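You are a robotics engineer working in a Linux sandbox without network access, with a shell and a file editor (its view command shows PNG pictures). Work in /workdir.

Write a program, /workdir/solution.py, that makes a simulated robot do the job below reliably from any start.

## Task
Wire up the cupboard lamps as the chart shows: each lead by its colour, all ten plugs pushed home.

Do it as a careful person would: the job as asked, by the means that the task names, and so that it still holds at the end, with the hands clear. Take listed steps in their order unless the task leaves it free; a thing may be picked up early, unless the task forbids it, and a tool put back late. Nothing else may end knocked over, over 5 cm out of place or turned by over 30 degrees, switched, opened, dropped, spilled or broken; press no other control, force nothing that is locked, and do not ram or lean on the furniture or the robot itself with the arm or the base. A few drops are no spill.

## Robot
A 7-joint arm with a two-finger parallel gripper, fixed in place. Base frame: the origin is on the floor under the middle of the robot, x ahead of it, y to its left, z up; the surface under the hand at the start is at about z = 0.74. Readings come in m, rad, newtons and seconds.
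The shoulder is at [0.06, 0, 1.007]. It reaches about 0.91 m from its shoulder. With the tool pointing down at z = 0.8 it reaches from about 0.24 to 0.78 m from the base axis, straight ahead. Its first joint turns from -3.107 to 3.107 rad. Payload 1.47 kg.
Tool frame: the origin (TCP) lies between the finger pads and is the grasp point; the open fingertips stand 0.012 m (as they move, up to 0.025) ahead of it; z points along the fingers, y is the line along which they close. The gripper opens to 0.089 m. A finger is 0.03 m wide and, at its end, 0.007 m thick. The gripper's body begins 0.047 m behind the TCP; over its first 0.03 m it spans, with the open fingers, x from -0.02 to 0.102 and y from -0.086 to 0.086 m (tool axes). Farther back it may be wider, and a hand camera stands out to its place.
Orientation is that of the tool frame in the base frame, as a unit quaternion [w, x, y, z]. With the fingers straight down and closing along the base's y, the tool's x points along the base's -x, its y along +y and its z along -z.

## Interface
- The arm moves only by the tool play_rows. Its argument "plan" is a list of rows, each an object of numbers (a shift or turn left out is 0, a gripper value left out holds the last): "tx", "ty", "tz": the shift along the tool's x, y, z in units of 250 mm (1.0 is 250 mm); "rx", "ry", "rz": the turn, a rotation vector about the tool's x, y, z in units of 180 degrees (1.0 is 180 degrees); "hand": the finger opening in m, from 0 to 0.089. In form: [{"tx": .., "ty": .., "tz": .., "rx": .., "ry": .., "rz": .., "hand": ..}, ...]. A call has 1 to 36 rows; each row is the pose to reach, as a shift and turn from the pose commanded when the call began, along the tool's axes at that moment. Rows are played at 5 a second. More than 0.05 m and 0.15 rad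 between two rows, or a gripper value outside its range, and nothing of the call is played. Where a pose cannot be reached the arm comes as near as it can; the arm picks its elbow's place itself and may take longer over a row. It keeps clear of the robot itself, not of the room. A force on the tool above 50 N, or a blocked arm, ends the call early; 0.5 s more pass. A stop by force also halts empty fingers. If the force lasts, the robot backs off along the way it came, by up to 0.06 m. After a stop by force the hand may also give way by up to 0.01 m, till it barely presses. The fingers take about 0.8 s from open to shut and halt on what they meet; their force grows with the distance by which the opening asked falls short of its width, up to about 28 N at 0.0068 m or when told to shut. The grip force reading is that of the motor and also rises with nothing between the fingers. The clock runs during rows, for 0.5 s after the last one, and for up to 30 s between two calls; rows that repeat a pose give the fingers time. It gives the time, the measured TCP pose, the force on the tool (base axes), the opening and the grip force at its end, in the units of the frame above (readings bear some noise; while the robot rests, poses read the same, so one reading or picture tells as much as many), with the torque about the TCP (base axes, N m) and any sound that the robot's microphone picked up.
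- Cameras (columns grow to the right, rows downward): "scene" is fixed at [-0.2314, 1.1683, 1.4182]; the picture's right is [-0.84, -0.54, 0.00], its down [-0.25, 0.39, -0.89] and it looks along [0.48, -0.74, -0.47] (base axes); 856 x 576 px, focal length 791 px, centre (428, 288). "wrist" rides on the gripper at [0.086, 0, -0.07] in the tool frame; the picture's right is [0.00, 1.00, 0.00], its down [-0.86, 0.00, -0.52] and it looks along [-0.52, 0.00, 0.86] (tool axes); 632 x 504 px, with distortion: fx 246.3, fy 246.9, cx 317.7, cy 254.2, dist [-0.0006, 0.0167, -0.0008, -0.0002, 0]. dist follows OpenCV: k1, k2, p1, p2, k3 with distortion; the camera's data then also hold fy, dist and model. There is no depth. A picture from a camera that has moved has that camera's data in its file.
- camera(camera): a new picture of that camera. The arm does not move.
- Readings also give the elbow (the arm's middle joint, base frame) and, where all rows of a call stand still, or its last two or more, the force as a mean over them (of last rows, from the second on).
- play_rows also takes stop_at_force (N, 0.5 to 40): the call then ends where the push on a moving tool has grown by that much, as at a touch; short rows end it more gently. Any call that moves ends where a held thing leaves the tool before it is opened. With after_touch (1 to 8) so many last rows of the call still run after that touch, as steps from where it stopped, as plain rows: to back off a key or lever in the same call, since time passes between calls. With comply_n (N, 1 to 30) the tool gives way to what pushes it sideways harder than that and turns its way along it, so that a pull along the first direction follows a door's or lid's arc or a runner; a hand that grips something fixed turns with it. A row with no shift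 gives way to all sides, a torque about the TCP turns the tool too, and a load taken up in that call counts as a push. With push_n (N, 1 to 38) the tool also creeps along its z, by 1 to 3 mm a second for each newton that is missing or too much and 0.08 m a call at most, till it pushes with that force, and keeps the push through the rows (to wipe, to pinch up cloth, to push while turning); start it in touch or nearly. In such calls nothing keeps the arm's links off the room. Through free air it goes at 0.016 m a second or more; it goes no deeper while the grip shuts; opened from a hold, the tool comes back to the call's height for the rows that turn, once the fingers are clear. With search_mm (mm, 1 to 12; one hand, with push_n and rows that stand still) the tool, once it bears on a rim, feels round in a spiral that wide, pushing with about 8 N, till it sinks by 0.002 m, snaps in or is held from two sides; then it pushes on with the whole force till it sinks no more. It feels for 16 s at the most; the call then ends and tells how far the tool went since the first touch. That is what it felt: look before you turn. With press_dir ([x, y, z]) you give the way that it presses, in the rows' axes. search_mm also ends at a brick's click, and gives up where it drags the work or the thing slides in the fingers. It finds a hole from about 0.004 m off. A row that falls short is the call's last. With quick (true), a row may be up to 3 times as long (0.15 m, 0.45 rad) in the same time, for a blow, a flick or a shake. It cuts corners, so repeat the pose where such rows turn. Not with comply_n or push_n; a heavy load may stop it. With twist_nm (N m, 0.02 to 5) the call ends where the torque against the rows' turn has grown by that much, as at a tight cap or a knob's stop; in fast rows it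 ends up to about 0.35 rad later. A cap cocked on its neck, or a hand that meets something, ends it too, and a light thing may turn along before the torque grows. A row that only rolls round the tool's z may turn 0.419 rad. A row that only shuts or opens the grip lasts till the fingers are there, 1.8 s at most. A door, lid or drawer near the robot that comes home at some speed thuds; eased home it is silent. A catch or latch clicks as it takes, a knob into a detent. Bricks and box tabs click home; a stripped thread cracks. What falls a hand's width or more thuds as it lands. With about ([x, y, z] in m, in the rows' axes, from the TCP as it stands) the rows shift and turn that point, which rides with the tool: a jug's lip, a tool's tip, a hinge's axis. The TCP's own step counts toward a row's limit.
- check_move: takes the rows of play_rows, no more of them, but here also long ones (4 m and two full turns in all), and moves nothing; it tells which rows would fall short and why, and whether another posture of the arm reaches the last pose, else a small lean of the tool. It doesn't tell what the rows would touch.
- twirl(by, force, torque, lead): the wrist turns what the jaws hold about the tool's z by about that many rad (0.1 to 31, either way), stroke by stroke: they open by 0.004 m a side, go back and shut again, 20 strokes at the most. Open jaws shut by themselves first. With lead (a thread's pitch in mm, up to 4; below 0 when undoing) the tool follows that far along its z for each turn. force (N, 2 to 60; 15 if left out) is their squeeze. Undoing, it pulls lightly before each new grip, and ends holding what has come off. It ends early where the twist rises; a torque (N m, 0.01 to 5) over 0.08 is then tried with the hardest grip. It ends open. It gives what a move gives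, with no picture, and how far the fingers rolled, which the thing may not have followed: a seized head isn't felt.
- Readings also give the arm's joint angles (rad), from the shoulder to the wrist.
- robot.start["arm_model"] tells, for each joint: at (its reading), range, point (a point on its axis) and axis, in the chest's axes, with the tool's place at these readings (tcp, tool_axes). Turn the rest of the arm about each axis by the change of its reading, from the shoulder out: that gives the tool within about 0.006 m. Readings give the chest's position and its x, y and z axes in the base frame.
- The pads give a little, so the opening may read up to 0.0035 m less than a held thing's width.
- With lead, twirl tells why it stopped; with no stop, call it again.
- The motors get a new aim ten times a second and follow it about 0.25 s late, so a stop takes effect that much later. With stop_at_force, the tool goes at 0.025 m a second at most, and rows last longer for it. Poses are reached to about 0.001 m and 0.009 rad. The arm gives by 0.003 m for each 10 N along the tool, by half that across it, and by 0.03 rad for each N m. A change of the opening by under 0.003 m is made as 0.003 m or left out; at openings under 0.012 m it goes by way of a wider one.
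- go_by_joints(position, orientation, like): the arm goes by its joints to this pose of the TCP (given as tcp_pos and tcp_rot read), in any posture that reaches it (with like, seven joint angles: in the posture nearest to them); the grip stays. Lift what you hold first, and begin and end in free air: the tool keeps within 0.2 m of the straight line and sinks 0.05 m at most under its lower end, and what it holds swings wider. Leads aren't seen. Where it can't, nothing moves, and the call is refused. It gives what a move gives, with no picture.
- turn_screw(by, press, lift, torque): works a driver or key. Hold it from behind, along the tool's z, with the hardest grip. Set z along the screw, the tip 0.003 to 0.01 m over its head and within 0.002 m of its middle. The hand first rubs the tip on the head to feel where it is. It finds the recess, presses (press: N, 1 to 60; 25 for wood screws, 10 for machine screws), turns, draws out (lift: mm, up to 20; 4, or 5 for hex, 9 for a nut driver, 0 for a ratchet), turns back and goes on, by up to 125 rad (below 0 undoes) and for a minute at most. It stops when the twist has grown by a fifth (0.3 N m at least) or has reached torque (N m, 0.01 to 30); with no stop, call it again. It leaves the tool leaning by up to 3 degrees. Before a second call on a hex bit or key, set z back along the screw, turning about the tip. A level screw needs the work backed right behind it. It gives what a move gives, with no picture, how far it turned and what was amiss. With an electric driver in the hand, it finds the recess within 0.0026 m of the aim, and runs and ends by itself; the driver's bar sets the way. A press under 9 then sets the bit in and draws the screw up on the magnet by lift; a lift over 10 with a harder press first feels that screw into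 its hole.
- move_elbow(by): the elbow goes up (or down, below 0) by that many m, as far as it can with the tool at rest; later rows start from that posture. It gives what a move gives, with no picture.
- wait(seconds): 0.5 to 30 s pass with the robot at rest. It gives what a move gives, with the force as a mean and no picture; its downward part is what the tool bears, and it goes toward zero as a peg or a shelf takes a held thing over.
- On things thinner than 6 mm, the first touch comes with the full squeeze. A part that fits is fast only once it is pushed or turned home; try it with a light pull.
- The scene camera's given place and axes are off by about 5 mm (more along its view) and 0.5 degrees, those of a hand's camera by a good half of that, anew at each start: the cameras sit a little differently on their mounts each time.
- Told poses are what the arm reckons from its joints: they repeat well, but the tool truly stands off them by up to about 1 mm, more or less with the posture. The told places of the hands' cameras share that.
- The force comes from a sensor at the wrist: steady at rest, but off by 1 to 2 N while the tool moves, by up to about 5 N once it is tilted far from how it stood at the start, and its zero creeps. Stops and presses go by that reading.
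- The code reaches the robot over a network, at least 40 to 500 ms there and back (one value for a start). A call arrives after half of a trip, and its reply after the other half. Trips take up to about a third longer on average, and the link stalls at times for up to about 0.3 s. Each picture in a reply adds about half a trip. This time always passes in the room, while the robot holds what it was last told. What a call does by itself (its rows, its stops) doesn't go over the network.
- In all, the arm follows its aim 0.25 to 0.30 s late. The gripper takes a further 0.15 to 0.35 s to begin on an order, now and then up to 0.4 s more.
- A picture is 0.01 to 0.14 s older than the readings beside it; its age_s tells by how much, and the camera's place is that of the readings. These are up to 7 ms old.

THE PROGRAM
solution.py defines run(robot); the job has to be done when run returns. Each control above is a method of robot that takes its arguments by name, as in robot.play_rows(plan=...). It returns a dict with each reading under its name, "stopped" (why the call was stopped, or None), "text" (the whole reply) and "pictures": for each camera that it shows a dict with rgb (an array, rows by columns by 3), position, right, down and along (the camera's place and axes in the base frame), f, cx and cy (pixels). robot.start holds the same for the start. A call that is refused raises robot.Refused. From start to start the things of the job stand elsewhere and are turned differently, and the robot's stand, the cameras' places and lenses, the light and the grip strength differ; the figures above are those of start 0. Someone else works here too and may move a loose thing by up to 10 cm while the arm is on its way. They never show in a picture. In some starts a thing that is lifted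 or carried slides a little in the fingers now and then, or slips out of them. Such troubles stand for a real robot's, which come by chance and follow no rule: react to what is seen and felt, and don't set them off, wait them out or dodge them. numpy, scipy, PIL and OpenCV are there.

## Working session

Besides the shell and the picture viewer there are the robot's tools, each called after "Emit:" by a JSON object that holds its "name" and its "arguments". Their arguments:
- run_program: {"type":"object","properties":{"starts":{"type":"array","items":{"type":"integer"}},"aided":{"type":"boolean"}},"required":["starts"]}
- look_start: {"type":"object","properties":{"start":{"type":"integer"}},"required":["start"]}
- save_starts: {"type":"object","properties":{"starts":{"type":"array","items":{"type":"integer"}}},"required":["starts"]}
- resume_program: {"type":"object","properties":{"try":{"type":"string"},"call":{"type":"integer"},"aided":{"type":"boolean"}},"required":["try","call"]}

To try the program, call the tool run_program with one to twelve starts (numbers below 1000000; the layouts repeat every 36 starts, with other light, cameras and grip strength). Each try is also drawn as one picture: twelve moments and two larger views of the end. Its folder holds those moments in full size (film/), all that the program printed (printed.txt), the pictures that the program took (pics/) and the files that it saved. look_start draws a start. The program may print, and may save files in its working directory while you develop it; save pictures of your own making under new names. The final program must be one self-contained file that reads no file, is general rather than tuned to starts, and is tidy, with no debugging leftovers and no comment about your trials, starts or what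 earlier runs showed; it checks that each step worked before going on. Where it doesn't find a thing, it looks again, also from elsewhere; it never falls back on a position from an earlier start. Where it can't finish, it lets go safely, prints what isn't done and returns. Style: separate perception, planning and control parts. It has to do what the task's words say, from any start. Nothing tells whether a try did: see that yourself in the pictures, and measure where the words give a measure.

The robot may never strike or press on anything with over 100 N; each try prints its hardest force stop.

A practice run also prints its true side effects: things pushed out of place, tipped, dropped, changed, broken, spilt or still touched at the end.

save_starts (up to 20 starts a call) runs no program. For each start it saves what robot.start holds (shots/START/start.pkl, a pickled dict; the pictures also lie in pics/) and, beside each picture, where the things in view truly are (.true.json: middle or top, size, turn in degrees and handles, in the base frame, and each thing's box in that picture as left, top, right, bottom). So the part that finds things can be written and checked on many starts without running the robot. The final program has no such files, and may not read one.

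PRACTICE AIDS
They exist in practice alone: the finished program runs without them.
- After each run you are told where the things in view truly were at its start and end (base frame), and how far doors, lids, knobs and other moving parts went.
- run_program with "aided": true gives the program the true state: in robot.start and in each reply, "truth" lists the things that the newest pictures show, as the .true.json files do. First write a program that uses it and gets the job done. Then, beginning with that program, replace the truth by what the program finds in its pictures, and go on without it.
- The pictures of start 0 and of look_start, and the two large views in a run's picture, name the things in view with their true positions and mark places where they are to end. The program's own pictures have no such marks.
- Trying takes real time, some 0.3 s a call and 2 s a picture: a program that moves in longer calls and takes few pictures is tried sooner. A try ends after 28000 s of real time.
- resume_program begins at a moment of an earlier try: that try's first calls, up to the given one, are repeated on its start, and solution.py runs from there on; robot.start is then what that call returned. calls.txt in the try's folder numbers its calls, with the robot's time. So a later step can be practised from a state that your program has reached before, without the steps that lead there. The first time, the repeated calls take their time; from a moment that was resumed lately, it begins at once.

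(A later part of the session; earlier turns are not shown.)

```bash
cd /workdir; cat src/40_plan.py src/50_work.py src/60_arm.py
```

```text
# ======================================================================================
# Planning: the arm's reach and the hand's room
# ======================================================================================

FINGERS_DOWN = np.diag([1.0, -1.0, -1.0])
CAMERA_PLACE = np.array([0.086, 0.0, -0.07])
CAMERA_TILT = np.radians(31)


def tool_axes(yaw, roll=0.0, pitch=0.0):
    """Fingers down with the camera's side towards `yaw`; a pitch leans the fingers that way."""
    return turn([0, 0, yaw]) @ turn([roll, 0, 0]) @ turn([0, -pitch, 0]) @ FINGERS_DOWN


class Kinematics:
    """The arm's joints, solved with the elbow up over the line from the shoulder to the wrist."""

    FREE = [0, 1, 3, 4, 5, 6]

    def __init__(self, start):
        model = start["arm_model"]
        chest = Frame(np.array(start["chest position"]), np.array(start["chest axes"]).T)
        self.zero = np.array(model["at"])
        self.points, self.axes = chest.out(model["point"]), unit(np.array(model["axis"]) @ chest.R.T)
        axes = Rotation.from_matrix(chest.R @ np.array(model["tool_axes"]).T).as_matrix()
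        self.tool = Frame(chest.out(model["tcp"]), axes)
        self.shoulder = self.points[1]
        self.limits = np.array(model["range"]) + [0.05, -0.05]
        self.limits[3, 0] = 0.68  # the elbow stays bent
        self.limits[5, 0] = 0.12  # the wrist stays bent

    def bearing(self, point):
        return np.arctan2(point[1] - self.shoulder[1], point[0] - self.shoulder[0])

    def forward(self, joints):
        moved, points, axes = Frame(np.zeros(3), np.eye(3)), [], []
        for point, axis, change in zip(self.points, self.axes, joints - self.zero):
            points.append(moved.out(point))
            axes.append(moved.R @ axis)
            rotation = turn(axis * change)
            moved = moved @ Frame(point - rotation @ point, rotation)
        return moved @ self.tool, np.array(points), np.array(axes)

    def solve(self, pose):
        """Joint angles for this tool pose, or None if it is out of easy reach."""
        if np.linalg.norm(pose.out([0, 0, -0.247]) - self.shoulder) > 0.73:
            return None
        _, _, _, yaw, _, _ = self.coordinates(pose)
        bearing = self.bearing(pose.p)
        joints = np.array([bearing, 0, 0, 2.0, 0, 1.1, np.clip(bearing - yaw, -3.0, 3.0)])
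        for _ in range(25):
            tool, points, axes = self.forward(joints)
            error = np.r_[pose.p - tool.p, 0.3 * tool.R @ turn_between(tool.R, pose.R)]
            if np.linalg.norm(error) < 3e-4:
                return joints if np.all(between(joints, *self.limits.T)) else None
            jacobian = np.r_[np.cross(axes, tool.p - points).T, 0.3 * axes.T][:, self.FREE]
            change = jacobian.T @ np.linalg.solve(jacobian @ jacobian.T + 1e-4 * np.eye(6), error)
            joints[self.FREE] += change * min(1.0, 0.5 / np.abs(change).max())
        return None

    def coordinates(self, pose):
        """Place, yaw, roll and pitch; between two of these the last joint never meets its end."""
        yaw, roll, pitch = Rotation.from_matrix(pose.R @ FINGERS_DOWN).as_euler("ZXY")
        bearing = self.bearing(pose.p)
        return np.r_[pose.p, bearing + wrap(yaw - bearing), roll, -pitch]

    def blend(self, a, b, shares):
        """Poses on the way from a to b."""
        first, last = self.coordinates(a), self.coordinates(b)
        return [Frame(c[:3], tool_axes(*c[3:])) for c in first + np.outer(shares, last - first)]


@lru_cache(maxsize=1)
def hand_points():
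    """Points all over the gripper's surface, densest on the fingers."""
    points = []
    for part in hand_parts(OPENING):
        count = 7 if part[:, 2].max() > 0 else 5
        shares = np.linspace(0, 1, count)
        for level in shares:
            a, b, c, d = part[:4] + level * (part[4:] - part[:4])
            for u, v in product(shares, repeat=2):
                if level == 0 or u in (0, 1) or v in (0, 1):
                    points.append((1 - v) * (a + u * (b - a)) + v * (d + u * (c - d)))
    return np.array(points)


def clearance(poses, boxes):
    """The least distance of the gripper from the boxes, over these poses."""
    points = np.concatenate([pose.out(hand_points()) for pose in poses])
    return min((box.distance(points).min() for box in boxes), default=np.inf)


def plan_view(kinematics, boxes, eye, target, yaws):
    """A tool pose with the camera at or near the eye and the target in open sight, or None.

    `yaws` are the preferred directions of the camera's side of the hand.
    """
    eye, target = np.array(eye, float), np.array(target, float)
    outward = kinematics.bearing(eye)
    easy = kinematics.shoulder + 0.5 * np.array([np.cos(outward), np.sin(outward), 0])
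    for give in (0.0, 0.03, 0.06, 0.1, 0.15):
        place = eye + give * unit(np.r_[(easy - eye)[:2], 1e-6]) + UP * give / 2
        for yaw, pitch in product([*yaws, outward], (0.0, 0.25, 0.5, 0.75, 1.0, 1.25, -0.25)):
            axes = tool_axes(yaw, 0, pitch)
            pose = Frame(place - axes @ CAMERA_PLACE, axes)
            back, side, ahead = (target - place) @ axes @ turn([0, -CAMERA_TILT, 0]) * [-1, 1, 1]
            if not (between(back, -0.72 * ahead, 0.0) and abs(side) < 0.95 * ahead):
                continue
            if (pose.out(hand_points())[:, 2].min() > TABLE_Z + 0.05
                    and clearance([pose], boxes) > 0.015 and kinematics.solve(pose) is not None):
                return pose
    return None


def raised(pose, height):
    return pose.shifted(UP * max(0.0, height - pose.p[2]))


def swing_is_free(kinematics, bench, joints, goal):
    """Whether the hand stays clear when all joints turn evenly from these angles to those of the goal."""
    last = kinematics.solve(goal)
    if last is None:
        return False
    poses = [kinematics.forward(angles)[0] for angles in np.linspace(joints, last, 15)]
    lowest = min(pose.out(hand_points())[:, 2].min() for pose in poses)
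    return lowest > TABLE_Z + 0.075 and clearance(poses, bench.boxes()) > 0.025


def plan_travel(kinematics, bench, start, goal):
    """Waypoints that take the empty hand from one pose to another, over the rail and round the chart."""
    def free(route):
        poses = [pose for a, b in zip([start] + route, route) for pose in kinematics.blend(a, b, np.linspace(0, 1, 7))]
        return clearance(poses, bench.boxes()) >= min(0.015, at_ends - 0.001)

    at_ends = clearance([start, goal], bench.boxes())
    low = TABLE_Z + 0.085
    routes = [[raised(start, height), raised(goal, height), goal] for height in (low, low + 0.05)]
    if bench.rail is not None:
        def over_rail(pose):
            along, depth, _ = bench.rail.into(pose.p)
            return raised(pose, low + 0.06).shifted(-bench.rail.R[:, 1] * max(0.0, depth - 0.02))
        routes.append([raised(start, low + 0.06), over_rail(start), over_rail(goal), raised(goal, low + 0.06), goal])
    return next(filter(free, routes), routes[-1])


# ======================================================================================
# Planning: grasps, the order of work and where loose ends are laid
# ======================================================================================

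STANDOFF = 0.016  # how far from home a plug waits in front of its socket
CARRY = 0.04  # how far above the sockets it is carried
BEND = 0.035  # radius with which a cord droops
LEANS = [(0, 0), (0.18, 0), (0.32, 0), (0, 0.13), (0, -0.13), (0.2, 0.15), (0.2, -0.15), (0, 0.24), (0, -0.24),
         (-0.2, 0), (0.32, 0.24), (0.32, -0.24), (-0.2, 0.24), (-0.2, -0.24), (0.5, 0), (-0.4, 0)]  # pitch, roll


@dataclass
class Grasp:
    tool: Frame  # where the jaws close
    held: Frame  # the plug in the tool's frame
    cost: float

    def hover(self):
        return self.tool.offset((0, 0, -0.055))


def fingertips():
    """The corners of the fingertips, open and shut on a plug."""
    return np.array([(x, side * (opening / 2 + out), fingertip_z(opening)) for x in (-0.015, 0.015)
                     for side in (-1, 1) for opening in (OPENING, 2 * PLUG_HALF) for out in (0, 0.007)])


def grasp_pose(frame, pitch, roll, floor):
    """The tool pose and the held plug's frame, with the fingers `floor` above the plug's underside.

    The fingers stay behind the plug's front, so that it can go all the way home.
    """
    yaw = heading(frame.R[:, 0])
    plug = Frame(frame.p, turn([0, 0, yaw]) @ turn([roll, 0, 0]))
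    axes = tool_axes(yaw, roll, pitch)
    behind = 0.006 + 0.03 * max(0.0, -pitch)
    tool = Frame(plug.out([-behind, 0, 0]) - axes[:, 2] * fingertip_z(OPENING), axes)
    lowest = tool.out(fingertips())[:, 2].min()
    tool = tool.shifted(plug.R[:, 2] * (frame.p[2] - PLUG_HALF + floor - lowest) / np.cos(roll))
    return tool, tool.inverse() @ plug


def clutter(frame, taken):
    """The area (cm²) that other things take where the fingers come down beside a plug."""
    along, across, _ = frame.into(taken).T
    return (between(along, -0.023, 0.011) & between(np.abs(across), 0.0095, 0.0195)).sum() * (100 * TableMap.STEP) ** 2


def plan_insertion(kinematics, bench, socket, held):
    """The plug's frame when home, rolled as far as the arm's reach needs; None if it is out of reach."""
    for roll in (0, 0.12, -0.12, 0.24, -0.24, 0.36, -0.36, 0.5, -0.5):
        seat = bench.seat(socket).offset(rotvec=(roll, 0, 0))
        way = [seat.offset((0.004, 0, 0)), seat.offset((-STANDOFF, 0, 0)).shifted(UP * CARRY)]
        if all(kinematics.solve(frame @ held.inverse()) is not None for frame in way):
            return seat
    return None


def plan_grasp(kinematics, bench, frame, taken, others, sockets=()):
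    """The most upright grasp of a lying plug that has room and that reaches the sockets, or None."""
    crowd = clutter(frame, taken)
    floor = 0.0045 if crowd > 0.12 else 0.001
    boxes = [plug_box(other.frame) for other in others if np.linalg.norm(other.frame.p - frame.p) > 0.008]
    for pitch, roll in LEANS:
        tool, held = grasp_pose(frame, pitch, roll, floor if roll == 0 else min(floor, 0.003))
        grasp = Grasp(tool, held, 3 * abs(pitch) + 10 * abs(roll) + 2 * min(crowd, 1.5))
        way = [tool, tool.offset((0, 0, -0.025)), grasp.hover()]
        if (clearance(way, bench.boxes()) > 0.002 and clearance(way, boxes) > 0.0005
                and all(kinematics.solve(pose) is not None for pose in way[::2])
                and all(plan_insertion(kinematics, bench, socket, held) for socket in sockets)):
            return grasp
    return None


def loop_distance(bench, colour, sockets, points):
    """How far points lie from the curve in which a lead will hang between its sockets."""
    a, b = sorted(SOCKETS[socket] for socket in sockets)
    cord, span = LEAD_LENGTH[colour] + 2 * PLUG_TAIL, b - a
    sag = 0.5 * np.sqrt(max(cord ** 2 - span ** 2, 0.0))
    angles = np.linspace(0, np.pi, 40)
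    curve = np.c_[a + span * (1 - np.cos(angles)) / 2, -0.038 - 0.7 * sag * np.sin(angles)]
    local = bench.rail.into(np.reshape(points, (-1, 3)))[:, :2]
    return np.linalg.norm(local[:, None] - curve, axis=2).min(axis=1)


def room_around(frame, taken):
    """How far the nearest other thing is from a plug lying here."""
    return plug_box(frame).distance(np.c_[taken[:, :2], np.full(len(taken), frame.p[2])]).min(initial=1.0)


def plan_landings(kinematics, bench, colour, sockets, taken):
    """(socket, frame) pairs, best first: where the first plug goes and where the other one is laid meanwhile."""
    options = []
    for (first, second), angle, slack in product((sockets, sockets[::-1]), np.radians(np.arange(6, 62, 3)), (0.04, 0.06)):
        way = np.array([np.sign(SOCKETS[second] - SOCKETS[first]) * np.cos(angle), -np.sin(angle), 0])
        place = np.array([SOCKETS[first], -0.05, PLUG_HALF]) + way * (LEAD_LENGTH[colour] - slack)
        frame = bench.rail.offset(place, (0, 0, heading(way)))
        rooms = np.array([room_around(frame, taken), -place[1] - 0.05, bench.table_margin(frame.p) - 0.025])
        if rooms[1:].min() > 0.01:
            options.append((np.exp(-rooms / 0.025).sum() + 2 * slack, first, second, frame))
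    for _, first, second, frame in sorted(options, key=lambda option: option[0]):
        grasp = plan_grasp(kinematics, bench, frame, taken[:0], [], [second])
        if grasp is not None and grasp.cost < 1.5:
            yield first, frame


def hanging(colour, spot, yaw, pitch):
    """The frame of a held plug when the tip of the lead's other plug hangs at the spot."""
    back = -PLUG_TAIL * np.cos(pitch) + BEND * (1 - np.sin(pitch))
    drop = LEAD_LENGTH[colour] - PLUG_TAIL * np.sin(pitch) + BEND * (np.cos(pitch) + pitch - np.pi / 2)
    level = Frame(spot, turn([0, 0, yaw]))
    return level.offset((back, 0, drop), (0, -pitch, 0))


def plan_lay(kinematics, bench, colour, start, held, tail, landing, goal):
    """Tool poses that lift a lead clear, move it over the landing and lay it out towards the goal.

    `tail` is where its other plug lies. Returns the poses of the lift and those that follow, or None.
    """
    along, depth, _ = bench.rail.into((2 * start.p + tail) / 3)
    behind_rail = max(bench.rail.into(start.p)[1], bench.rail.into(tail)[1]) > 0
    if bench.rail.into(start.p)[1] > 0:
        origin = bench.rail.out([along, RAIL_DEPTH[1] + 0.04, 0.1])
    else:
        origin = bench.rail.out([along, np.clip(depth, bench.top[0][1] + 0.09, -0.08), 0.1 if behind_rail else 0.04])
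    spot = landing.out([PLUG_TIP, 0, 0])
    stages = [origin, np.r_[spot[:2], origin[2]], spot]
    bearing, inward = kinematics.bearing(spot), heading(bench.rail.R[:, 1])
    laying = heading(-landing.R[:, 0])
    for pitch, yaw, rise in product((0, 0.5, 0.9, 1.3), (laying, inward, bearing, None), (0.05, 0.12)):
        hangs = [hanging(colour, stage, kinematics.bearing(stage) if yaw is None else yaw, pitch) @ held.inverse()
                 for stage in stages]
        way = [start, start.shifted(UP * rise), *hangs, goal]
        poses = [pose for a, b in zip(way, way[1:]) for pose in kinematics.blend(a, b, np.linspace(0.2, 1, 5))]
        if all(kinematics.solve(pose) is not None for pose in hangs + poses) and clearance(poses, bench.boxes()) > 0.008:
            return way[1:3], way[3:]
    return None


def plan_parking(kinematics, bench, socket, held, taken):
    """A free place near a socket where a held plug can be put down, to be taken afresh."""
    options = []
    for shift, depth in product(np.arange(-0.06, 0.061, 0.015), np.arange(0.055, 0.13, 0.015)):
        frame = bench.rail.offset((SOCKETS[socket] + shift, -depth, PLUG_HALF), (0, 0, np.pi / 2))
        options.append((np.exp(-room_around(frame, taken) / 0.015) + 3 * np.hypot(shift, depth - 0.07), frame))
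    for _, frame in sorted(options, key=lambda option: option[0]):
        tool = frame @ held.inverse()
        if clearance([tool], bench.boxes()) > 0.004 and kinematics.solve(tool) is not None:
            return frame
    return None


def rank_plugs(kinematics, bench, wiring, plugs, table_map, misses):
    """The loose plugs that can be taken, best first: half-done leads, then short ones that cover nothing."""
    ranked = []
    taken = table_map.taken()
    for plug in plugs:
        free = [socket for socket in wiring[plug.colour] if socket not in bench.plugged]
        grasp = free and plan_grasp(kinematics, bench, plug.frame, taken, plugs)
        if grasp:
            others = [other.frame.p for other in plugs if other.colour != plug.colour]
            covered = (loop_distance(bench, plug.colour, wiring[plug.colour], others) < 0.025).sum()
            missed = sum(np.linalg.norm(place - plug.frame.p) < 0.02 for place in misses)
            cost = grasp.cost + 20 * LEAD_LENGTH[plug.colour] + 1.5 * covered + 3 * missed - 10 * (len(free) == 1)
            ranked.append((cost, plug))
    return [plug for _, plug in sorted(ranked, key=lambda pair: pair[0])]


# ======================================================================================
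# Control: the arm
# ======================================================================================

class Setback(Exception):
    """A step did not work; the job goes on from a new look."""


class Arm:
    """Moves the tool to poses in the base frame and keeps track of the commanded pose."""

    ROW_TIME, MOST_ROWS = 0.2, 36

    def __init__(self, robot):
        self.robot = robot
        self.kinematics = Kinematics(robot.start)
        self._take(robot.start)
        self.aim = self.pose

    def _take(self, reply):
        w, x, y, z = reply["tcp_rot"]
        self.reply = reply
        self.pose = Frame(np.array(reply["tcp_pos"], float), Rotation.from_quat([x, y, z, w]).as_matrix())
        self.force = np.array(reply["ft_force"], float)
        self.width = float(reply["width"])
        self.joints = np.array(reply["joint angles"], float)

    def heard(self, *sounds):
        lines = [line for line in self.reply["text"].splitlines() if line.startswith("heard")]
        return any(sound in line for line in lines for sound in sounds)

    def _play(self, poses, hand=None, free=True, **options):
        """Play one row for each pose; tells whether all of them were played and reached."""
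        start, rows = self.aim, []
        for pose in poses:
            values = np.r_[start.into(pose.p) / 0.25, turn_between(start.R, pose.R) / np.pi]
            rows.append(dict(zip(("tx", "ty", "tz", "rx", "ry", "rz"), values.tolist())))
            if hand is not None:
                rows[-1]["hand"] = float(hand)
        self._take(self.robot.play_rows(plan=rows, **options))
        text = self.reply["text"]
        complete = not self.reply["stopped"] and "out of reach" not in text
        if complete:
            self.aim = poses[-1]
            if free:
                self._reconcile()
        elif "on the row's line" in text and len(poses) > 1:
            way = np.array([start.p] + [pose.p for pose in poses])
            dense = np.concatenate([np.linspace(a, b, 20) for a, b in zip(way, way[1:])])
            nearest = np.argmin(np.linalg.norm(dense - self.pose.p, axis=1))
            self.aim = Frame(dense[nearest], poses[nearest // 20].R)
        else:
            self.aim = self.pose
        return complete

    def _reconcile(self):
        """In free air the tool stands where it is commanded to, but for a small scatter."""
        shift, rotvec = self.aim.into(self.pose.p), turn_between(self.aim.R, self.pose.R)
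        trust = 1.0 if np.linalg.norm(shift) > 0.002 or np.linalg.norm(rotvec) > 0.02 else 0.25
        self.aim = self.aim.offset(trust * shift, trust * rotvec)

    def move(self, *waypoints, speed=0.2, turn_rate=0.65, hand=None, gently=False, free=True, **options):
        """Go through the waypoints (m/s, rad/s); `gently` eases in and out. Tells whether it got there."""
        poses, last = [], self.aim
        for waypoint in waypoints:
            change = self.kinematics.coordinates(waypoint) - self.kinematics.coordinates(last)
            seconds = max(np.linalg.norm(change[:3]) / speed, np.linalg.norm(change[3:]) / turn_rate)
            if seconds > 0.02 or waypoint is waypoints[-1]:
                count = int(np.ceil(seconds * (1.6 if gently else 1.0) / self.ROW_TIME + 1e-6))
                shares = np.arange(1, count + 1) / count
                poses += self.kinematics.blend(last, waypoint, 0.5 - 0.5 * np.cos(np.pi * shares) if gently else shares)
                last = waypoint
        poses.append(poses[-1])
        while poses:
            count = 1
            while (count < min(len(poses), self.MOST_ROWS)
                   and np.linalg.norm(turn_between(self.aim.R, poses[count].R)) < 2.8):
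                count += 1
            if not self._play(poses[:count], hand, free and count == len(poses), **options):
                return False
            poses = poses[count:]
        return True

    def grip(self, opening):
        self._play([self.aim], opening, free=False)

    def swing_to(self, pose):
        """Go by the joints, ending with the elbow up. Tells whether that was possible."""
        joints = self.kinematics.solve(pose)
        if joints is None:
            return False
        x, y, z, w = Rotation.from_matrix(pose.R).as_quat().tolist()
        try:
            self._take(self.robot.go_by_joints(position=pose.p.tolist(), orientation=[w, x, y, z], like=joints.tolist()))
        except self.robot.Refused:
            return False
        self.aim = self.pose if self.reply["stopped"] else pose
        return not self.reply["stopped"]

    def elbow_strayed(self):
        return abs(self.joints[2]) > 0.4

    def picture(self):
        return self.robot.camera(camera="wrist")["pictures"]["wrist"]
```

```bash
cd /workdir; cat src/70_survey.py src/80_job.py
```

```text
# ======================================================================================
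# Control: looking
# ======================================================================================

class Eyes:
    """Takes wrist pictures from chosen places, and surveys the bench."""

    def __init__(self, arm):
        self.arm, self.bench = arm, Bench()
        self.mount = np.zeros(6)
        self.told_mounts = []

    def snap(self):
        """A view from where the hand is."""
        picture = self.arm.picture()
        told = View(picture, self.arm.pose, self.arm.width, self.bench, self.mount).told
        self.told_mounts.append(self.arm.pose.inverse() @ told)
        in_hand = Frame(np.mean([m.p for m in self.told_mounts], axis=0),
                        Rotation.from_matrix([m.R for m in self.told_mounts]).mean().as_matrix())
        return View(picture, told @ in_hand.inverse(), self.arm.width, self.bench, self.mount)

    def travel(self, pose):
        """Take the empty hand to a pose; tells whether it got there."""
        arm = self.arm
        joints = arm.kinematics.solve(pose)
        if joints is None:
            return False
        change = np.abs(joints - arm.joints)
        if arm.elbow_strayed() or change[0] > 0.3 or change[6] > 1.0:
            self._swing_near(pose)
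        if np.linalg.norm(arm.aim.p - pose.p) < 0.001 and np.linalg.norm(turn_between(arm.aim.R, pose.R)) < 0.01:
            return True
        return arm.move(*plan_travel(arm.kinematics, self.bench, arm.aim, pose), hand=OPENING)

    def _swing_near(self, pose):
        """Go by the joints to the pose or above it, if need be by way of a pose near the robot."""
        arm, kinematics = self.arm, self.arm.kinematics

        def drawn_in(pose):
            bearing = kinematics.bearing(pose.p)
            place = kinematics.shoulder + [0.36 * np.cos(bearing), 0.36 * np.sin(bearing), -0.03]
            return Frame(place, tool_axes(kinematics.coordinates(pose)[3]))

        def swing(*goals):
            return any(swing_is_free(kinematics, self.bench, arm.joints, goal) and arm.swing_to(goal) for goal in goals)

        above = [raised(pose, TABLE_Z + height) for height in (0.125, 0.18)]
        if arm.aim.p[2] < TABLE_Z + 0.12:
            arm.move(raised(arm.aim, TABLE_Z + 0.125))
        if not swing(*above):
            if not swing(drawn_in(pose), drawn_in(arm.aim)):
                arm.move(*plan_travel(kinematics, self.bench, arm.aim, drawn_in(arm.aim)))
            swing(*above, drawn_in(pose))

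    def look(self, eye, target, yaws=None):
        """A view of the target from about the eye's place, or None."""
        if yaws is None:
            yaws = [self.arm.kinematics.coordinates(self.arm.aim)[3], self.facing()]
        pose = plan_view(self.arm.kinematics, self.bench.boxes(), eye, target, yaws)
        return self.snap() if pose is not None and self.travel(pose) else None

    def look_along(self, stations, yaws=None):
        """Views for (eye, target) pairs in the rail frame, beginning at the nearer end."""
        pairs = [self.bench.rail.out(pair) for pair in stations]
        if np.linalg.norm(pairs[-1][0] - self.arm.aim.p) < np.linalg.norm(pairs[0][0] - self.arm.aim.p):
            pairs.reverse()
        return [view for view in (self.look(eye, target, yaws) for eye, target in pairs) if view is not None]

    def facing(self):
        """The yaw that points into the sockets."""
        return heading(self.bench.rail.R[:, 1])

    def survey(self):
        """Find the rail and its sockets, the table's edges and the chart."""
        views = []
        for ahead in (0.47, 0.56, 0.38):
            views += self._look_from_above(ahead)
            self.bench.rail = None
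            self.bench.rail = find_rail([view.renewed(self.mount) for view in views])
            if self.bench.rail is not None and self._measure_sockets():
                break
        else:
            raise Setback("the rail and its sockets were not found")
        views = [view.renewed(self.mount) for view in views]
        self.bench.top = find_table(views, self.bench)
        self.bench.chart = find_chart(views, self.bench)

    def locate_chart(self):
        for depth in (0.06, 0.0):
            views = self.look_along([((x, depth, 0.4), (x, 0.18, 0)) for x in (0.08, 0.32, 0.56)], [self.facing()])
            chart = find_chart(views, self.bench) if views else None
            if chart is not None:
                self.bench.chart = chart
                return
        raise Setback("the chart was not found")

    def read_chart(self):
        """The wiring that the chart shows."""
        for attempt, eye in enumerate([(0, 0.2, 0.3), (0, 0.3, 0.25), (0.06, 0.16, 0.33), (-0.06, 0.24, 0.26)] * 2):
            if self.bench.chart is None or attempt in (2, 4):
                self.locate_chart()
            sheet = self.bench.chart_sheet()
            view = self.look(sheet.out(eye), sheet.out([0, 0.16, 0]), [self.facing()])
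            wiring = view and read_chart(view, sheet)
            if wiring:
                return wiring
        raise Setback("the chart could not be read")

    def _look_from_above(self, ahead):
        poses = [Frame(np.array([ahead, side, TABLE_Z + 0.33]), tool_axes(0, 0, CAMERA_TILT)) for side in (0.45, 0.17, -0.11)]
        poses = [pose for pose in poses if self.arm.kinematics.solve(pose) is not None]
        if self.arm.aim.p[1] < 0.17:
            poses.reverse()
        self.arm.move(raised(self.arm.aim, TABLE_Z + 0.33), hand=OPENING)
        return [self.snap() for pose in poses if self.travel(pose)]

    def _measure_sockets(self):
        """Look at the sockets with the hand turned three ways, which also shows how the camera sits."""
        views = []
        for depth, height in ((-0.10, 0.16), (-0.12, 0.19)):
            for yaw, shift in ((1.9, -0.03), (-1.9, 0.03)):
                stations = [((x + shift, depth, height), (x, 0, SOCKET_HEIGHT)) for x in (0.07, 0.28, 0.54)]
                views += self.look_along(stations, [self.facing() + yaw, self.facing() + 0.75 * yaw])
            self.bench.rail, self.mount, sound = fit_sockets(views, self.bench.rail, self.mount)
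            if sound:
                return True
        return False

    def map_front(self, shift=0.0):
        """A map of the table between the rail and the robot."""
        stations = [((x + shift, -0.04, 0.29), (x + shift, -0.11, 0)) for x in (-0.06, 0.17, 0.4, 0.63)]
        (left, front), (right, _) = self.bench.top
        return self._map(self.look_along(stations, [self.facing()]), (left, right), (front, 0.1))

    def map_back(self, shift=0.0):
        """A map of the table behind the rail."""
        self.locate_chart()
        stations = [((x + shift, 0.15, 0.3), (x + shift, 0.16, 0)) for x in (-0.02, 0.2, 0.42, 0.64)]
        (left, _), (right, back) = self.bench.top
        return self._map(self.look_along(stations, [self.facing()]), (left, right), (0.0, back))

    def _map(self, views, x_span, y_span):
        if not views:
            raise Setback("no viewpoint could be reached")
        return TableMap(views, self.bench.rail, x_span, y_span, PLUG_HALF)


# ======================================================================================
# Control: handling plugs
# ======================================================================================

class Hand:
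    """Takes, carries, inserts and lets go of one plug at a time."""

    SNAG = 12.0  # N; more than this on the way means that the cord is caught
    SEARCH = [(0, 0), (0, -2), (0, 2), (2, 0), (-2, 0), (0, -4), (0, 4), (2, -2.5), (-2, -2.5), (2, 2.5), (-2, 2.5)]

    def __init__(self, eyes):
        self.eyes, self.arm, self.bench = eyes, eyes.arm, eyes.bench
        self.colour = self.held = None

    def holding(self):
        return between(self.arm.width, 0.0095, 0.016)

    def plug_frame(self):
        return self.arm.pose @ self.held

    def take(self, plug, others, sockets):
        """Look at a plug from close by, grip it and lift it a little."""
        arm, eyes = self.arm, self.eyes
        yaw = heading(plug.frame.R[:, 0])
        view = eyes.look(plug.frame.p + UP * 0.17, plug.frame.p, [yaw, yaw + 0.3, yaw - 0.3])
        views = [view] if view else []
        for _ in range(2):
            if views:
                plug = self._recognise(views, plug)
                taken = TableMap(views[:1], plug.frame, (-0.04, 0.03), (-0.03, 0.03), -0.004).taken()
            else:
                taken = np.zeros((0, 3))
            grasp = (plan_grasp(arm.kinematics, self.bench, plug.frame, taken, others, sockets)
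                     or plan_grasp(arm.kinematics, self.bench, plug.frame, taken, others))
            if grasp is None:
                raise Setback(f"no room to take the {plug.colour} plug")
            if len(views) > bool(view):
                break
            if not eyes.travel(grasp.hover()):
                raise Setback(f"the {plug.colour} plug is out of reach")
            views.append(eyes.snap())
        arm.move(grasp.hover(), grasp.tool.offset((0, 0, -0.02)), speed=0.08)
        arm.move(grasp.tool, speed=0.015, stop_at_force=5, free=False)
        if np.linalg.norm(arm.pose.p - grasp.tool.p) > 0.004:
            raise Setback(f"the fingers met something above the {plug.colour} plug")
        self.colour, self.held = plug.colour, arm.pose.inverse() @ grasp.tool @ grasp.held
        self.held.p[1] = 0.0
        self.held.R = grasp.held.R
        arm.grip(0.0)
        if not self.holding():
            raise Setback(f"the fingers did not close on the {plug.colour} plug")
        self.carry(arm.aim.offset((0, 0, -0.045)), careful=True)

    @staticmethod
    def _recognise(views, plug):
        found = identify_plug(views, plug.colour, plug.frame)
        latest = agreement(views[-1:], found.colour, found.frame)
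        if found.colour != plug.colour or min(found.match, latest) < 0.45:
            raise Setback(f"the {plug.colour} plug is not where it was")
        return found

    def carry(self, *poses, careful=False, speed=0.1):
        """Move the held plug through tool poses; a careful move stops if the cord catches."""
        options = {"stop_at_force": self.SNAG} if careful else {"gently": True}
        arrived = self.arm.move(*poses, speed=speed, turn_rate=0.5, **options)
        if not self.holding():
            raise Setback(f"the {self.colour} plug slipped out of the fingers")
        if not arrived:
            raise Setback(f"the {self.colour} lead could not be moved on")

    def before(self, seat):
        """The tool pose with the plug above its waiting place."""
        return seat.offset((-STANDOFF, 0, 0)).shifted(UP * CARRY) @ self.held.inverse()

    def depth(self, seat):
        """How far the barrel's tip is beyond the socket's face."""
        return seat.into(self.plug_frame().p)[0] + PLUG_TIP - PLUG_FRONT

    def insert(self, seat):
        """Feel for the socket's hole and push the plug home."""
        arm = self.arm

        def tool(back, offset):
            return seat.offset((-back, offset[0] / 1000, offset[1] / 1000)) @ self.held.inverse()

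        self.carry(tool(STANDOFF, (0, 0)), careful=True)
        depths = {}
        for offset in self.SEARCH:
            depths[offset] = self._probe(seat, tool(0.0135, offset), tool(0.0045, offset))
            best = max(depths, key=depths.get)
            if depths[best] > min(0.0022, min(depths.values()) + 0.0018):
                break
        else:
            arm.move(tool(STANDOFF, offset), speed=0.02)
            return False
        if best != offset:
            self._probe(seat, tool(0.0135, best), tool(0.0045, best))
        return self._push(seat, tool(-0.006, best))

    def _probe(self, seat, start, end):
        arm = self.arm
        back = seat.R[:, 0] * (seat.into(start.p) - seat.into(arm.aim.p))[0]
        arm.move(arm.aim.shifted(back), start, speed=0.015)
        arm.move(end, speed=0.005, stop_at_force=6, free=False)
        if not self.holding():
            raise Setback(f"the {self.colour} plug slipped out of the fingers")
        return self.depth(seat)

    def _push(self, seat, end):
        arm = self.arm
        rest = arm.force
        for limit in (24, 8, 6):
            arm.move(end, speed=0.005, stop_at_force=limit, free=False)
            if arm.heard("snap", "click"):
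                return True
        return False

    def let_go(self):
        """Ease off, open the fingers and draw them back."""
        arm = self.arm
        arm.move(arm.pose, speed=0.02, free=False)
        arm.grip(OPENING)
        arm.move(arm.aim.offset((0, 0, -0.055)), speed=0.08)
        self.colour = self.held = None

    def put_down(self, frame):
        """Lay the held plug on the table."""
        tool = frame @ self.held.inverse()
        self.carry(raised(tool, self.arm.aim.p[2]), careful=True)
        self.arm.move(tool.shifted(UP * 0.001), speed=0.025, stop_at_force=4, free=False)
        self.let_go()


# ======================================================================================
# Control: the job
# ======================================================================================

class Job:
    MOST_STEPS = 40

    def __init__(self, robot):
        self.arm = Arm(robot)
        self.eyes = Eyes(self.arm)
        self.hand = Hand(self.eyes)
        self.bench, self.kinematics = self.eyes.bench, self.arm.kinematics
        self.wiring = None
        self.misses = []  # places at which taking a plug failed

    def free_sockets(self, colour):
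        return [socket for socket in self.wiring[colour] if socket not in self.bench.plugged]

    def run(self):
        self.eyes.survey()
        self.wiring = self.eyes.read_chart()
        for _ in range(self.MOST_STEPS):
            if len(self.bench.plugged) == len(SOCKETS):
                break
            try:
                self.step()
            except Setback as setback:
                print(f"Trying again: {setback}.")
                self.recover()
        self.arm.move(raised(self.arm.aim, TABLE_Z + 0.25))

    def step(self):
        """Plug in one more plug."""
        front = self.eyes.map_front()
        plugs = find_plugs(front)
        ranked = rank_plugs(self.kinematics, self.bench, self.wiring, plugs, front, self.misses)
        if not ranked:
            back = self.eyes.map_back()
            plugs += find_plugs(back)
            ranked = rank_plugs(self.kinematics, self.bench, self.wiring, plugs, back, self.misses)
        if not ranked:
            raise Setback("no plug can be taken")
        plug = ranked[0]
        sockets, taken = self.free_sockets(plug.colour), front.taken(but=plug.colour)
        self.misses.append(plug.frame.p)
        self.hand.take(plug, plugs, sockets)
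        self.eyes.snap()
        if len(sockets) == 2:
            socket, seat = self.lay_out(plug, plugs, taken)
        else:
            socket, = sockets
            seat = plan_insertion(self.kinematics, self.bench, socket, self.hand.held)
            goal = self.hand.before(seat)
            self.hand.carry(raised(self.arm.aim, goal.p[2]), goal, careful=True)
        self.eyes.snap()
        if not self.hand.insert(seat):
            self.hand.put_down(plan_parking(self.kinematics, self.bench, socket, self.hand.held, taken))
            raise Setback("the plug did not go in")
        self.hand.let_go()
        self.bench.plugged[socket] = plug.colour
        self.misses.pop()

    def lay_out(self, plug, plugs, taken):
        """Lift the held lead clear, and lay it so that its other plug lies free."""
        hand = self.hand
        mates = [other.frame.p for other in plugs if other.colour == plug.colour and other is not plug]
        tail = mates[0] if mates else plug.frame.out([-LEAD_LENGTH[plug.colour] / 2, 0, 0])
        for socket, landing in plan_landings(self.kinematics, self.bench, plug.colour, self.wiring[plug.colour], taken):
            seat = plan_insertion(self.kinematics, self.bench, socket, hand.held)
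            way = seat and plan_lay(self.kinematics, self.bench, plug.colour, self.arm.aim, hand.held, tail, landing,
                                    hand.before(seat))
            if way:
                lift, rest = way
                hand.carry(*lift, careful=True)
                for pose in rest:
                    hand.carry(pose)
                return socket, seat
        raise Setback(f"no way was found to lay out the {plug.colour} lead")

    def recover(self):
        if self.hand.holding() and self.hand.held is not None:
            low = self.arm.aim.shifted(UP * (TABLE_Z + PLUG_HALF - self.hand.plug_frame().p[2]))
            self.arm.move(low, stop_at_force=4, free=False)
        self.hand.let_go()


def run(robot):
    Job(robot).run()
```

```bash
cd /workdir; for f in hook traces lg mkstate state x1 load; do echo "### $f"; cat dev/$f.py; done; ls runs
```

```text
### hook

# ---- dev hook ----
import pickle as _pk, time as _tm, traceback as _tb
_LOG = open('log.txt', 'w'); _VIEWS = []; _STATE = {}
def dlog(*a):
    print(*[np.round(x, 4).tolist() if isinstance(x, np.ndarray) else (round(float(x), 4) if isinstance(x, (float, np.floating)) else x) for x in a], file=_LOG, flush=True)
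class _Spy:
    def __init__(s, r): s._r = r; s.start = r.start; s.Refused = r.Refused; s.n = 0; s.truth = None
    def __getattr__(s, name):
        f = getattr(s._r, name)
        def g(**k):
            s.n += 1
            try: o = f(**k)
            except Exception as e:
                dlog('#%d' % s.n, name, 'REFUSED', e); raise
            if name == 'camera': s.truth = o.get('truth')
            else:
                ex = [l[:150] for l in o['text'].split('\n') if not l.startswith(('clock','tcp_','chest','elbow','joints allow','width','finger_f','ft_f','moment','joint ang','mean force'))]
                dlog('  #%d' % s.n, name[:4], len(k.get('plan', [])), {a: b for a, b in k.items() if a in ('stop_at_force',)} or '', 't', o.get('clock'), o.get('tcp_pos'), 'ypr', np.round(np.degrees((Rotation.from_quat(np.roll(o['tcp_rot'], -1)) * Rotation.from_matrix(FINGERS_DOWN)).as_euler('ZYX')), 1), 'F', o.get('ft_force'), 'w', o.get('width'), 'q', np.round(o.get('joint angles', []), 1), ex or '')
            return o
        return g
_snap = Eyes.snap
def _snap2(self):
    v = _snap(self); v.index = len(_VIEWS); pic = dict(v.picture); pic['rgb'] = cv2.imencode('.png', pic['rgb'])[1]
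    _VIEWS.append(dict(picture=pic, tool=(v.tool.p, v.tool.R), opening=v.opening, truth=self.arm.robot.truth, call=self.arm.robot.n)); _STATE['eyes'] = self
    dlog('  #%d view %d' % (self.arm.robot.n, v.index))
    return v
Eyes.snap = _snap2
def _save():
    e = _STATE.get('eyes')
    if e is None: return
    b = e.bench; fr = lambda f: None if f is None else (f.p, f.R)
    _pk.dump(dict(views=_VIEWS, mount=e.mount, rail=fr(b.rail), chart=fr(b.chart), top=b.top, extra={k: v for k, v in _STATE.items() if k != 'eyes'}), open('data.pkl', 'wb'))
_run = run
def run(robot):
    t = _tm.time(); c = _tm.process_time()
    try: _run(_Spy(robot))
    except Exception:
        dlog(_tb.format_exc()); print(_tb.format_exc()[-600:])
    finally:
        dlog('real', _tm.time() - t, 'cpu', _tm.process_time() - c); _save()
def _fmt(x):
    if isinstance(x, Frame): return 'F(%s ypr%s)' % (np.round(x.p, 4).tolist(), np.degrees(Rotation.from_matrix(x.R).as_euler('ZYX')).round(0).tolist())
    if isinstance(x, Plug): return '%s %s m%.2f' % (x.colour, _fmt(x.frame), x.match)
    if isinstance(x, Grasp): return 'G(%s c%.1f)' % (_fmt(x.tool), x.cost)
    if isinstance(x, (list, tuple)): return '[' + ', '.join(_fmt(y) for y in x[:12]) + ']'
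    if isinstance(x, np.ndarray): return str(np.round(x, 4).tolist()) if x.size < 8 else 'arr'
    if isinstance(x, (float, np.floating)): return '%.4f' % x
    if isinstance(x, (str, int, bool, np.bool_, dict, type(None))): return str(x)
    return '_'
def _trace(owner, name, args=None):
    f = globals()[name] if owner is None else getattr(owner, name)
    static = owner is not None and isinstance(owner.__dict__[name], staticmethod)
    def g(*a, **k):
        shown = ' '.join(_fmt(a[i]) for i in (args or ()) if i < len(a))
        try: r = f(*a, **k)
        except Setback as e:
            dlog('!', name, shown, 'SETBACK', e); raise
        dlog('>', name, shown, '->', _fmt(r)); return r
    if owner is None: globals()[name] = g
    else: setattr(owner, name, staticmethod(g) if static else g)
exec(TRACES) if 'TRACES' in globals() else None
### traces

TRACES = '''
for o, n, a in [(Eyes,'read_chart',()), (None,'find_plugs',()), (Hand,'_recognise',()), (Hand,'take',(1,)), (None,'plan_lay',(2,6)), (Hand,'_probe',()), (Hand,'_push',()), (Hand,'insert',(1,)), (Job,'lay_out',()), (Job,'step',()), (Hand,'put_down',(1,))]:
    _trace(o, n, a)
'''
### lg
#!/usr/bin/env python3
"""lg.py RUN [from to]: compact log view; without range only the traced lines"""
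import sys,re
L=open(f'/workdir/runs/{sys.argv[1]}/log.txt').read().split('\n')
def short(l):
    l=re.sub(r"'stops so far[^']*',? ?",'',l); l=l.replace('the force on the tool changed by as much as was asked','force').replace("; the commanded pose now lies on the row's line, as far along as the tool got",' (line)').replace("{'stop_at_force': ",'{').replace(', ',',').replace('.0,',',').replace('.0]',']').replace('0.','.')
    return l[:260]
if len(sys.argv)>2:
    a,b=int(sys.argv[2]),int(sys.argv[3]); n=0
    for l in L:
        m=re.match(r'  #(\d+)',l)
        if m: n=int(m.group(1))
        if a<=n<=b and 'find_plugs' not in l and not l.startswith('! step'): print(short(l))
else:
    n=0; out=''
    for l in L:
        m=re.match(r'  #(\d+)',l)
        if m: n=int(m.group(1))
        if l.startswith('> take'): out+=f"\n#{n} {l.split()[2]}"
        elif l.startswith('> _probe'): out+=' p%.1f'%(1000*float(l.split()[-1]))
        elif l.startswith('> _push'): out+=' push '+l.split('->')[-1]
        elif l.startswith('! step') or l.startswith('! _guard'): out+=f" !#{n} "+l.split('SETBACK')[-1]
        elif l.startswith(('real','Trace','  File','*')) : out+='\n'+l
        if 'stopped' in l and 'passed its limit' in l: out+=f' HARD#{n}'
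        if 'out of reach,' in l: out+=f' OOR#{n}'
    print(out[:3500])
### mkstate
#!/usr/bin/env python3
"""mkstate.py RUN : write dev/state.py with the surveyed state of that run embedded"""
import sys,pickle,re
run=sys.argv[1]; s=int(re.search(r'start(\d+)',run).group(1))
D=pickle.load(open(f'/workdir/runs/{run}/data.pkl','rb'))
S=pickle.load(open(f'/workdir/shots/{s%36}/start.pkl','rb'))
import numpy as np
L=lambda x:[np.asarray(y).tolist() for y in x]
st={k:S[k] for k in ('arm_model','chest position','chest axes')}
import json
st=json.loads(json.dumps(st,default=lambda a:np.asarray(a).tolist()))
open('/workdir/dev/state.py','w').write(f'''
def resumed_job(robot, plugged=()):
    robot.start = dict(robot.start); robot.start.update({st!r})
    job = Job(robot); b = job.bench
    b.rail = Frame(*map(np.array, {L(D['rail'])!r})); b.chart = Frame(*map(np.array, {L(D['chart'])!r})); b.top = {np.array(D['top']).tolist()!r}
    job.eyes.mount = np.array({D['mount'].tolist()!r})
    job.wiring = {{'black': ['power unit OUT', 'dimmer IN'], 'grey': ['dimmer OUT', 'splitter IN'], 'red': ['splitter C', 'sink lamp'], 'yellow': ['splitter B', 'rack lamp'], 'blue': ['splitter A', 'coffee lamp']}}
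    for c in plugged:
        for s in job.wiring.get(c, [c]): b.plugged[s] = [k for k, v in job.wiring.items() if s in v][0]
    return job
''')
### state

def resumed_job(robot, plugged=()):
    robot.start = dict(robot.start); robot.start.update({'arm_model': {'at': [1.54915, -0.79098, -1.12382, 2.16054, -0.70424, 1.43536, -2.44974], 'range': [[-3.05433, 3.05433], [-2.02458, 2.05949], [-3.05433, 3.05433], [-0.05236, 3.15905], [-3.05433, 3.05433], [-1.65806, 3.10669], [-3.05433, 3.05433]], 'point': [[0.06, 0.0, 0.0], [0.06, 0.0, 0.0], [0.0555, -0.2083, 0.206], [0.1032, -0.1933, 0.2222], [0.4027, -0.0105, 0.2342], [0.4027, -0.0105, 0.2342], [0.4612, 0.0379, 0.1372]], 'axis': [[0.0, 0.0, 1.0], [-0.9998, 0.0216, 0.0], [-0.0153, -0.7108, 0.7032], [-0.4185, 0.6433, 0.6411], [0.7632, 0.6318, -0.1357], [-0.6377, 0.7703, -0.0004], [-0.0003, -0.0008, -1.0]], 'slides': [False, False, False, False, False, False, False], 'tcp': [0.4612, 0.0378, -0.0126], 'tool_axes': [[-1.0, 0.0003, 0.0003], [0.0003, 1.0, -0.0008], [-0.0003, -0.0008, -1.0]]}, 'chest position': [-0.0, 0.0001, 1.0071], 'chest axes': [[1.0, 0.0004, 0.0], [-0.0004, 1.0, 0.0], [0.0, 0.0, 1.0]]})
    job = Job(robot); b = job.bench
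    b.rail = Frame(*map(np.array, [[0.4292429091655786, 0.4913800000252799, 0.74], [[0.0010993003637230173, 0.9999993957691726, 0.0], [-0.9999993957691726, 0.0010993003637230173, 0.0], [0.0, 0.0, 1.0]]])); b.chart = Frame(*map(np.array, [[0.6416074058149559, 0.1886996874940602, 0.74], [[-0.1725654732222647, 0.9849980494658737, 0.0], [-0.9849980494658737, -0.1725654732222647, 0.0], [0.0, 0.0, 1.0]]])); b.top = [[-0.30399999999999994, -0.22399999999999987], [0.8960000000000011, 0.3]]
    job.eyes.mount = np.array([0.0025767157734364766, -0.000374622685927898, -0.004895344436988961, -0.007778675161009612, -0.005947199689888102, -0.002773900795929229])
    job.wiring = {'black': ['power unit OUT', 'dimmer IN'], 'grey': ['dimmer OUT', 'splitter IN'], 'red': ['splitter C', 'sink lamp'], 'yellow': ['splitter B', 'rack lamp'], 'blue': ['splitter A', 'coffee lamp']}
    for c in plugged:
        for s in job.wiring.get(c, [c]): b.plugged[s] = [k for k, v in job.wiring.items() if s in v][0]
    return job
### x1
def run(robot):
    job = resumed_job(robot); arm, hand, b = job.arm, job.hand, job.bench
    hand.held = grasp_pose(level_frame(0, 0, TABLE_Z + PLUG_HALF, 0), 0, 0, 0.001)[1]; hand.colour = 'grey'
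    seat = b.seat('dimmer OUT')
    def tool(back, y=0, z=0): return seat.offset((-back, y / 1000, z / 1000)) @ hand.held.inverse()
    def rep(tag):
        f = seat.inverse() @ hand.plug_frame(); tip = f.out([PLUG_TIP - PLUG_FRONT, 0, 0])
        dlog('*', tag, 'tip', np.round(f.out([PLUG_TIP, 0, 0]) * 1000 - [14, 0, 0], 1), 'rot', np.round(np.degrees(Rotation.from_matrix(f.R).as_rotvec()), 1), 'F', arm.force, [l[:200] for l in arm.reply['text'].split('\n') if l.startswith(('heard', 'search', 'stopped', 'push', 'the '))])
    arm.move(tool(STANDOFF), speed=0.05)
    for k, (y, z) in enumerate([(0, 0), (0, -3), (0, 3), (3, 0), (-3, 0), (2.5, -2.5), (0, 4.5)]):
        arm.move(tool(0.0125, y, z), speed=0.02); rep('start %s %s' % (y, z))
        t0 = arm.reply['clock']
        opts = dict(push_n=8, search_mm=6, press_dir=[1, 0, 0])
        if k % 2: opts['about'] = hand.held.out([PLUG_TIP, 0, 0]).tolist()
        arm._take(robot.play_rows(plan=[{'tx': 0}] * 3, **opts)); arm.aim = arm.pose
        rep('searched %.1fs' % (arm.reply['clock'] - t0))
        if k < 2: dlog('*', arm.reply['text'][-500:].replace('\n', ' | '))
        arm.move(arm.aim.shifted(-seat.R[:, 0] * 0.009), speed=0.015); arm.move(tool(STANDOFF), speed=0.02)
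        job.eyes.snap()
### load
import glob, pickle
exec(''.join(open(f).read() for f in sorted(glob.glob('/workdir/src/*.py'))))
np.set_printoptions(precision=4, suppress=True, linewidth=170)
class Data:
    def __init__(s, d):
        D = pickle.load(open(d + '/data.pkl', 'rb')); s.D = D; s.extra = D['extra']; s.mount = D['mount']
        s.bench = Bench(); s.bench.rail = D['rail'] and Frame(*D['rail']); s.bench.chart = D['chart'] and Frame(*D['chart']); s.bench.top = D['top']
    def view(s, i):
        v = s.D['views'][i]; p = dict(v['picture']); p['rgb'] = cv2.imdecode(p['rgb'], 1)
        w = View(p, Frame(*v['tool']), v['opening'], s.bench, s.mount); w.truth = v['truth']; w.index = i
        return w
def tile(ims, n, path='/workdir/v/a.png'):
    h = max(i.shape[0] for i in ims); w = max(i.shape[1] for i in ims)
    ims = [np.pad(i, ((0, h - i.shape[0]), (0, w - i.shape[1]), (0, 0))) for i in ims]
    ims += [ims[0] * 0] * (-len(ims) % n)
    cv2.imwrite(path, np.vstack([np.hstack(ims[i:i + n]) for i in range(0, len(ims), n)])[:, :, ::-1])
003_start0
004_start0
005_start0
006_start0
006_start1
006_start11
006_start21
006_start27
006_start5
009_start0
010_start0
010_start1
010_start11
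010_start21
010_start27
010_start5
011_start0
011_start21
011_start5
012_start0
```

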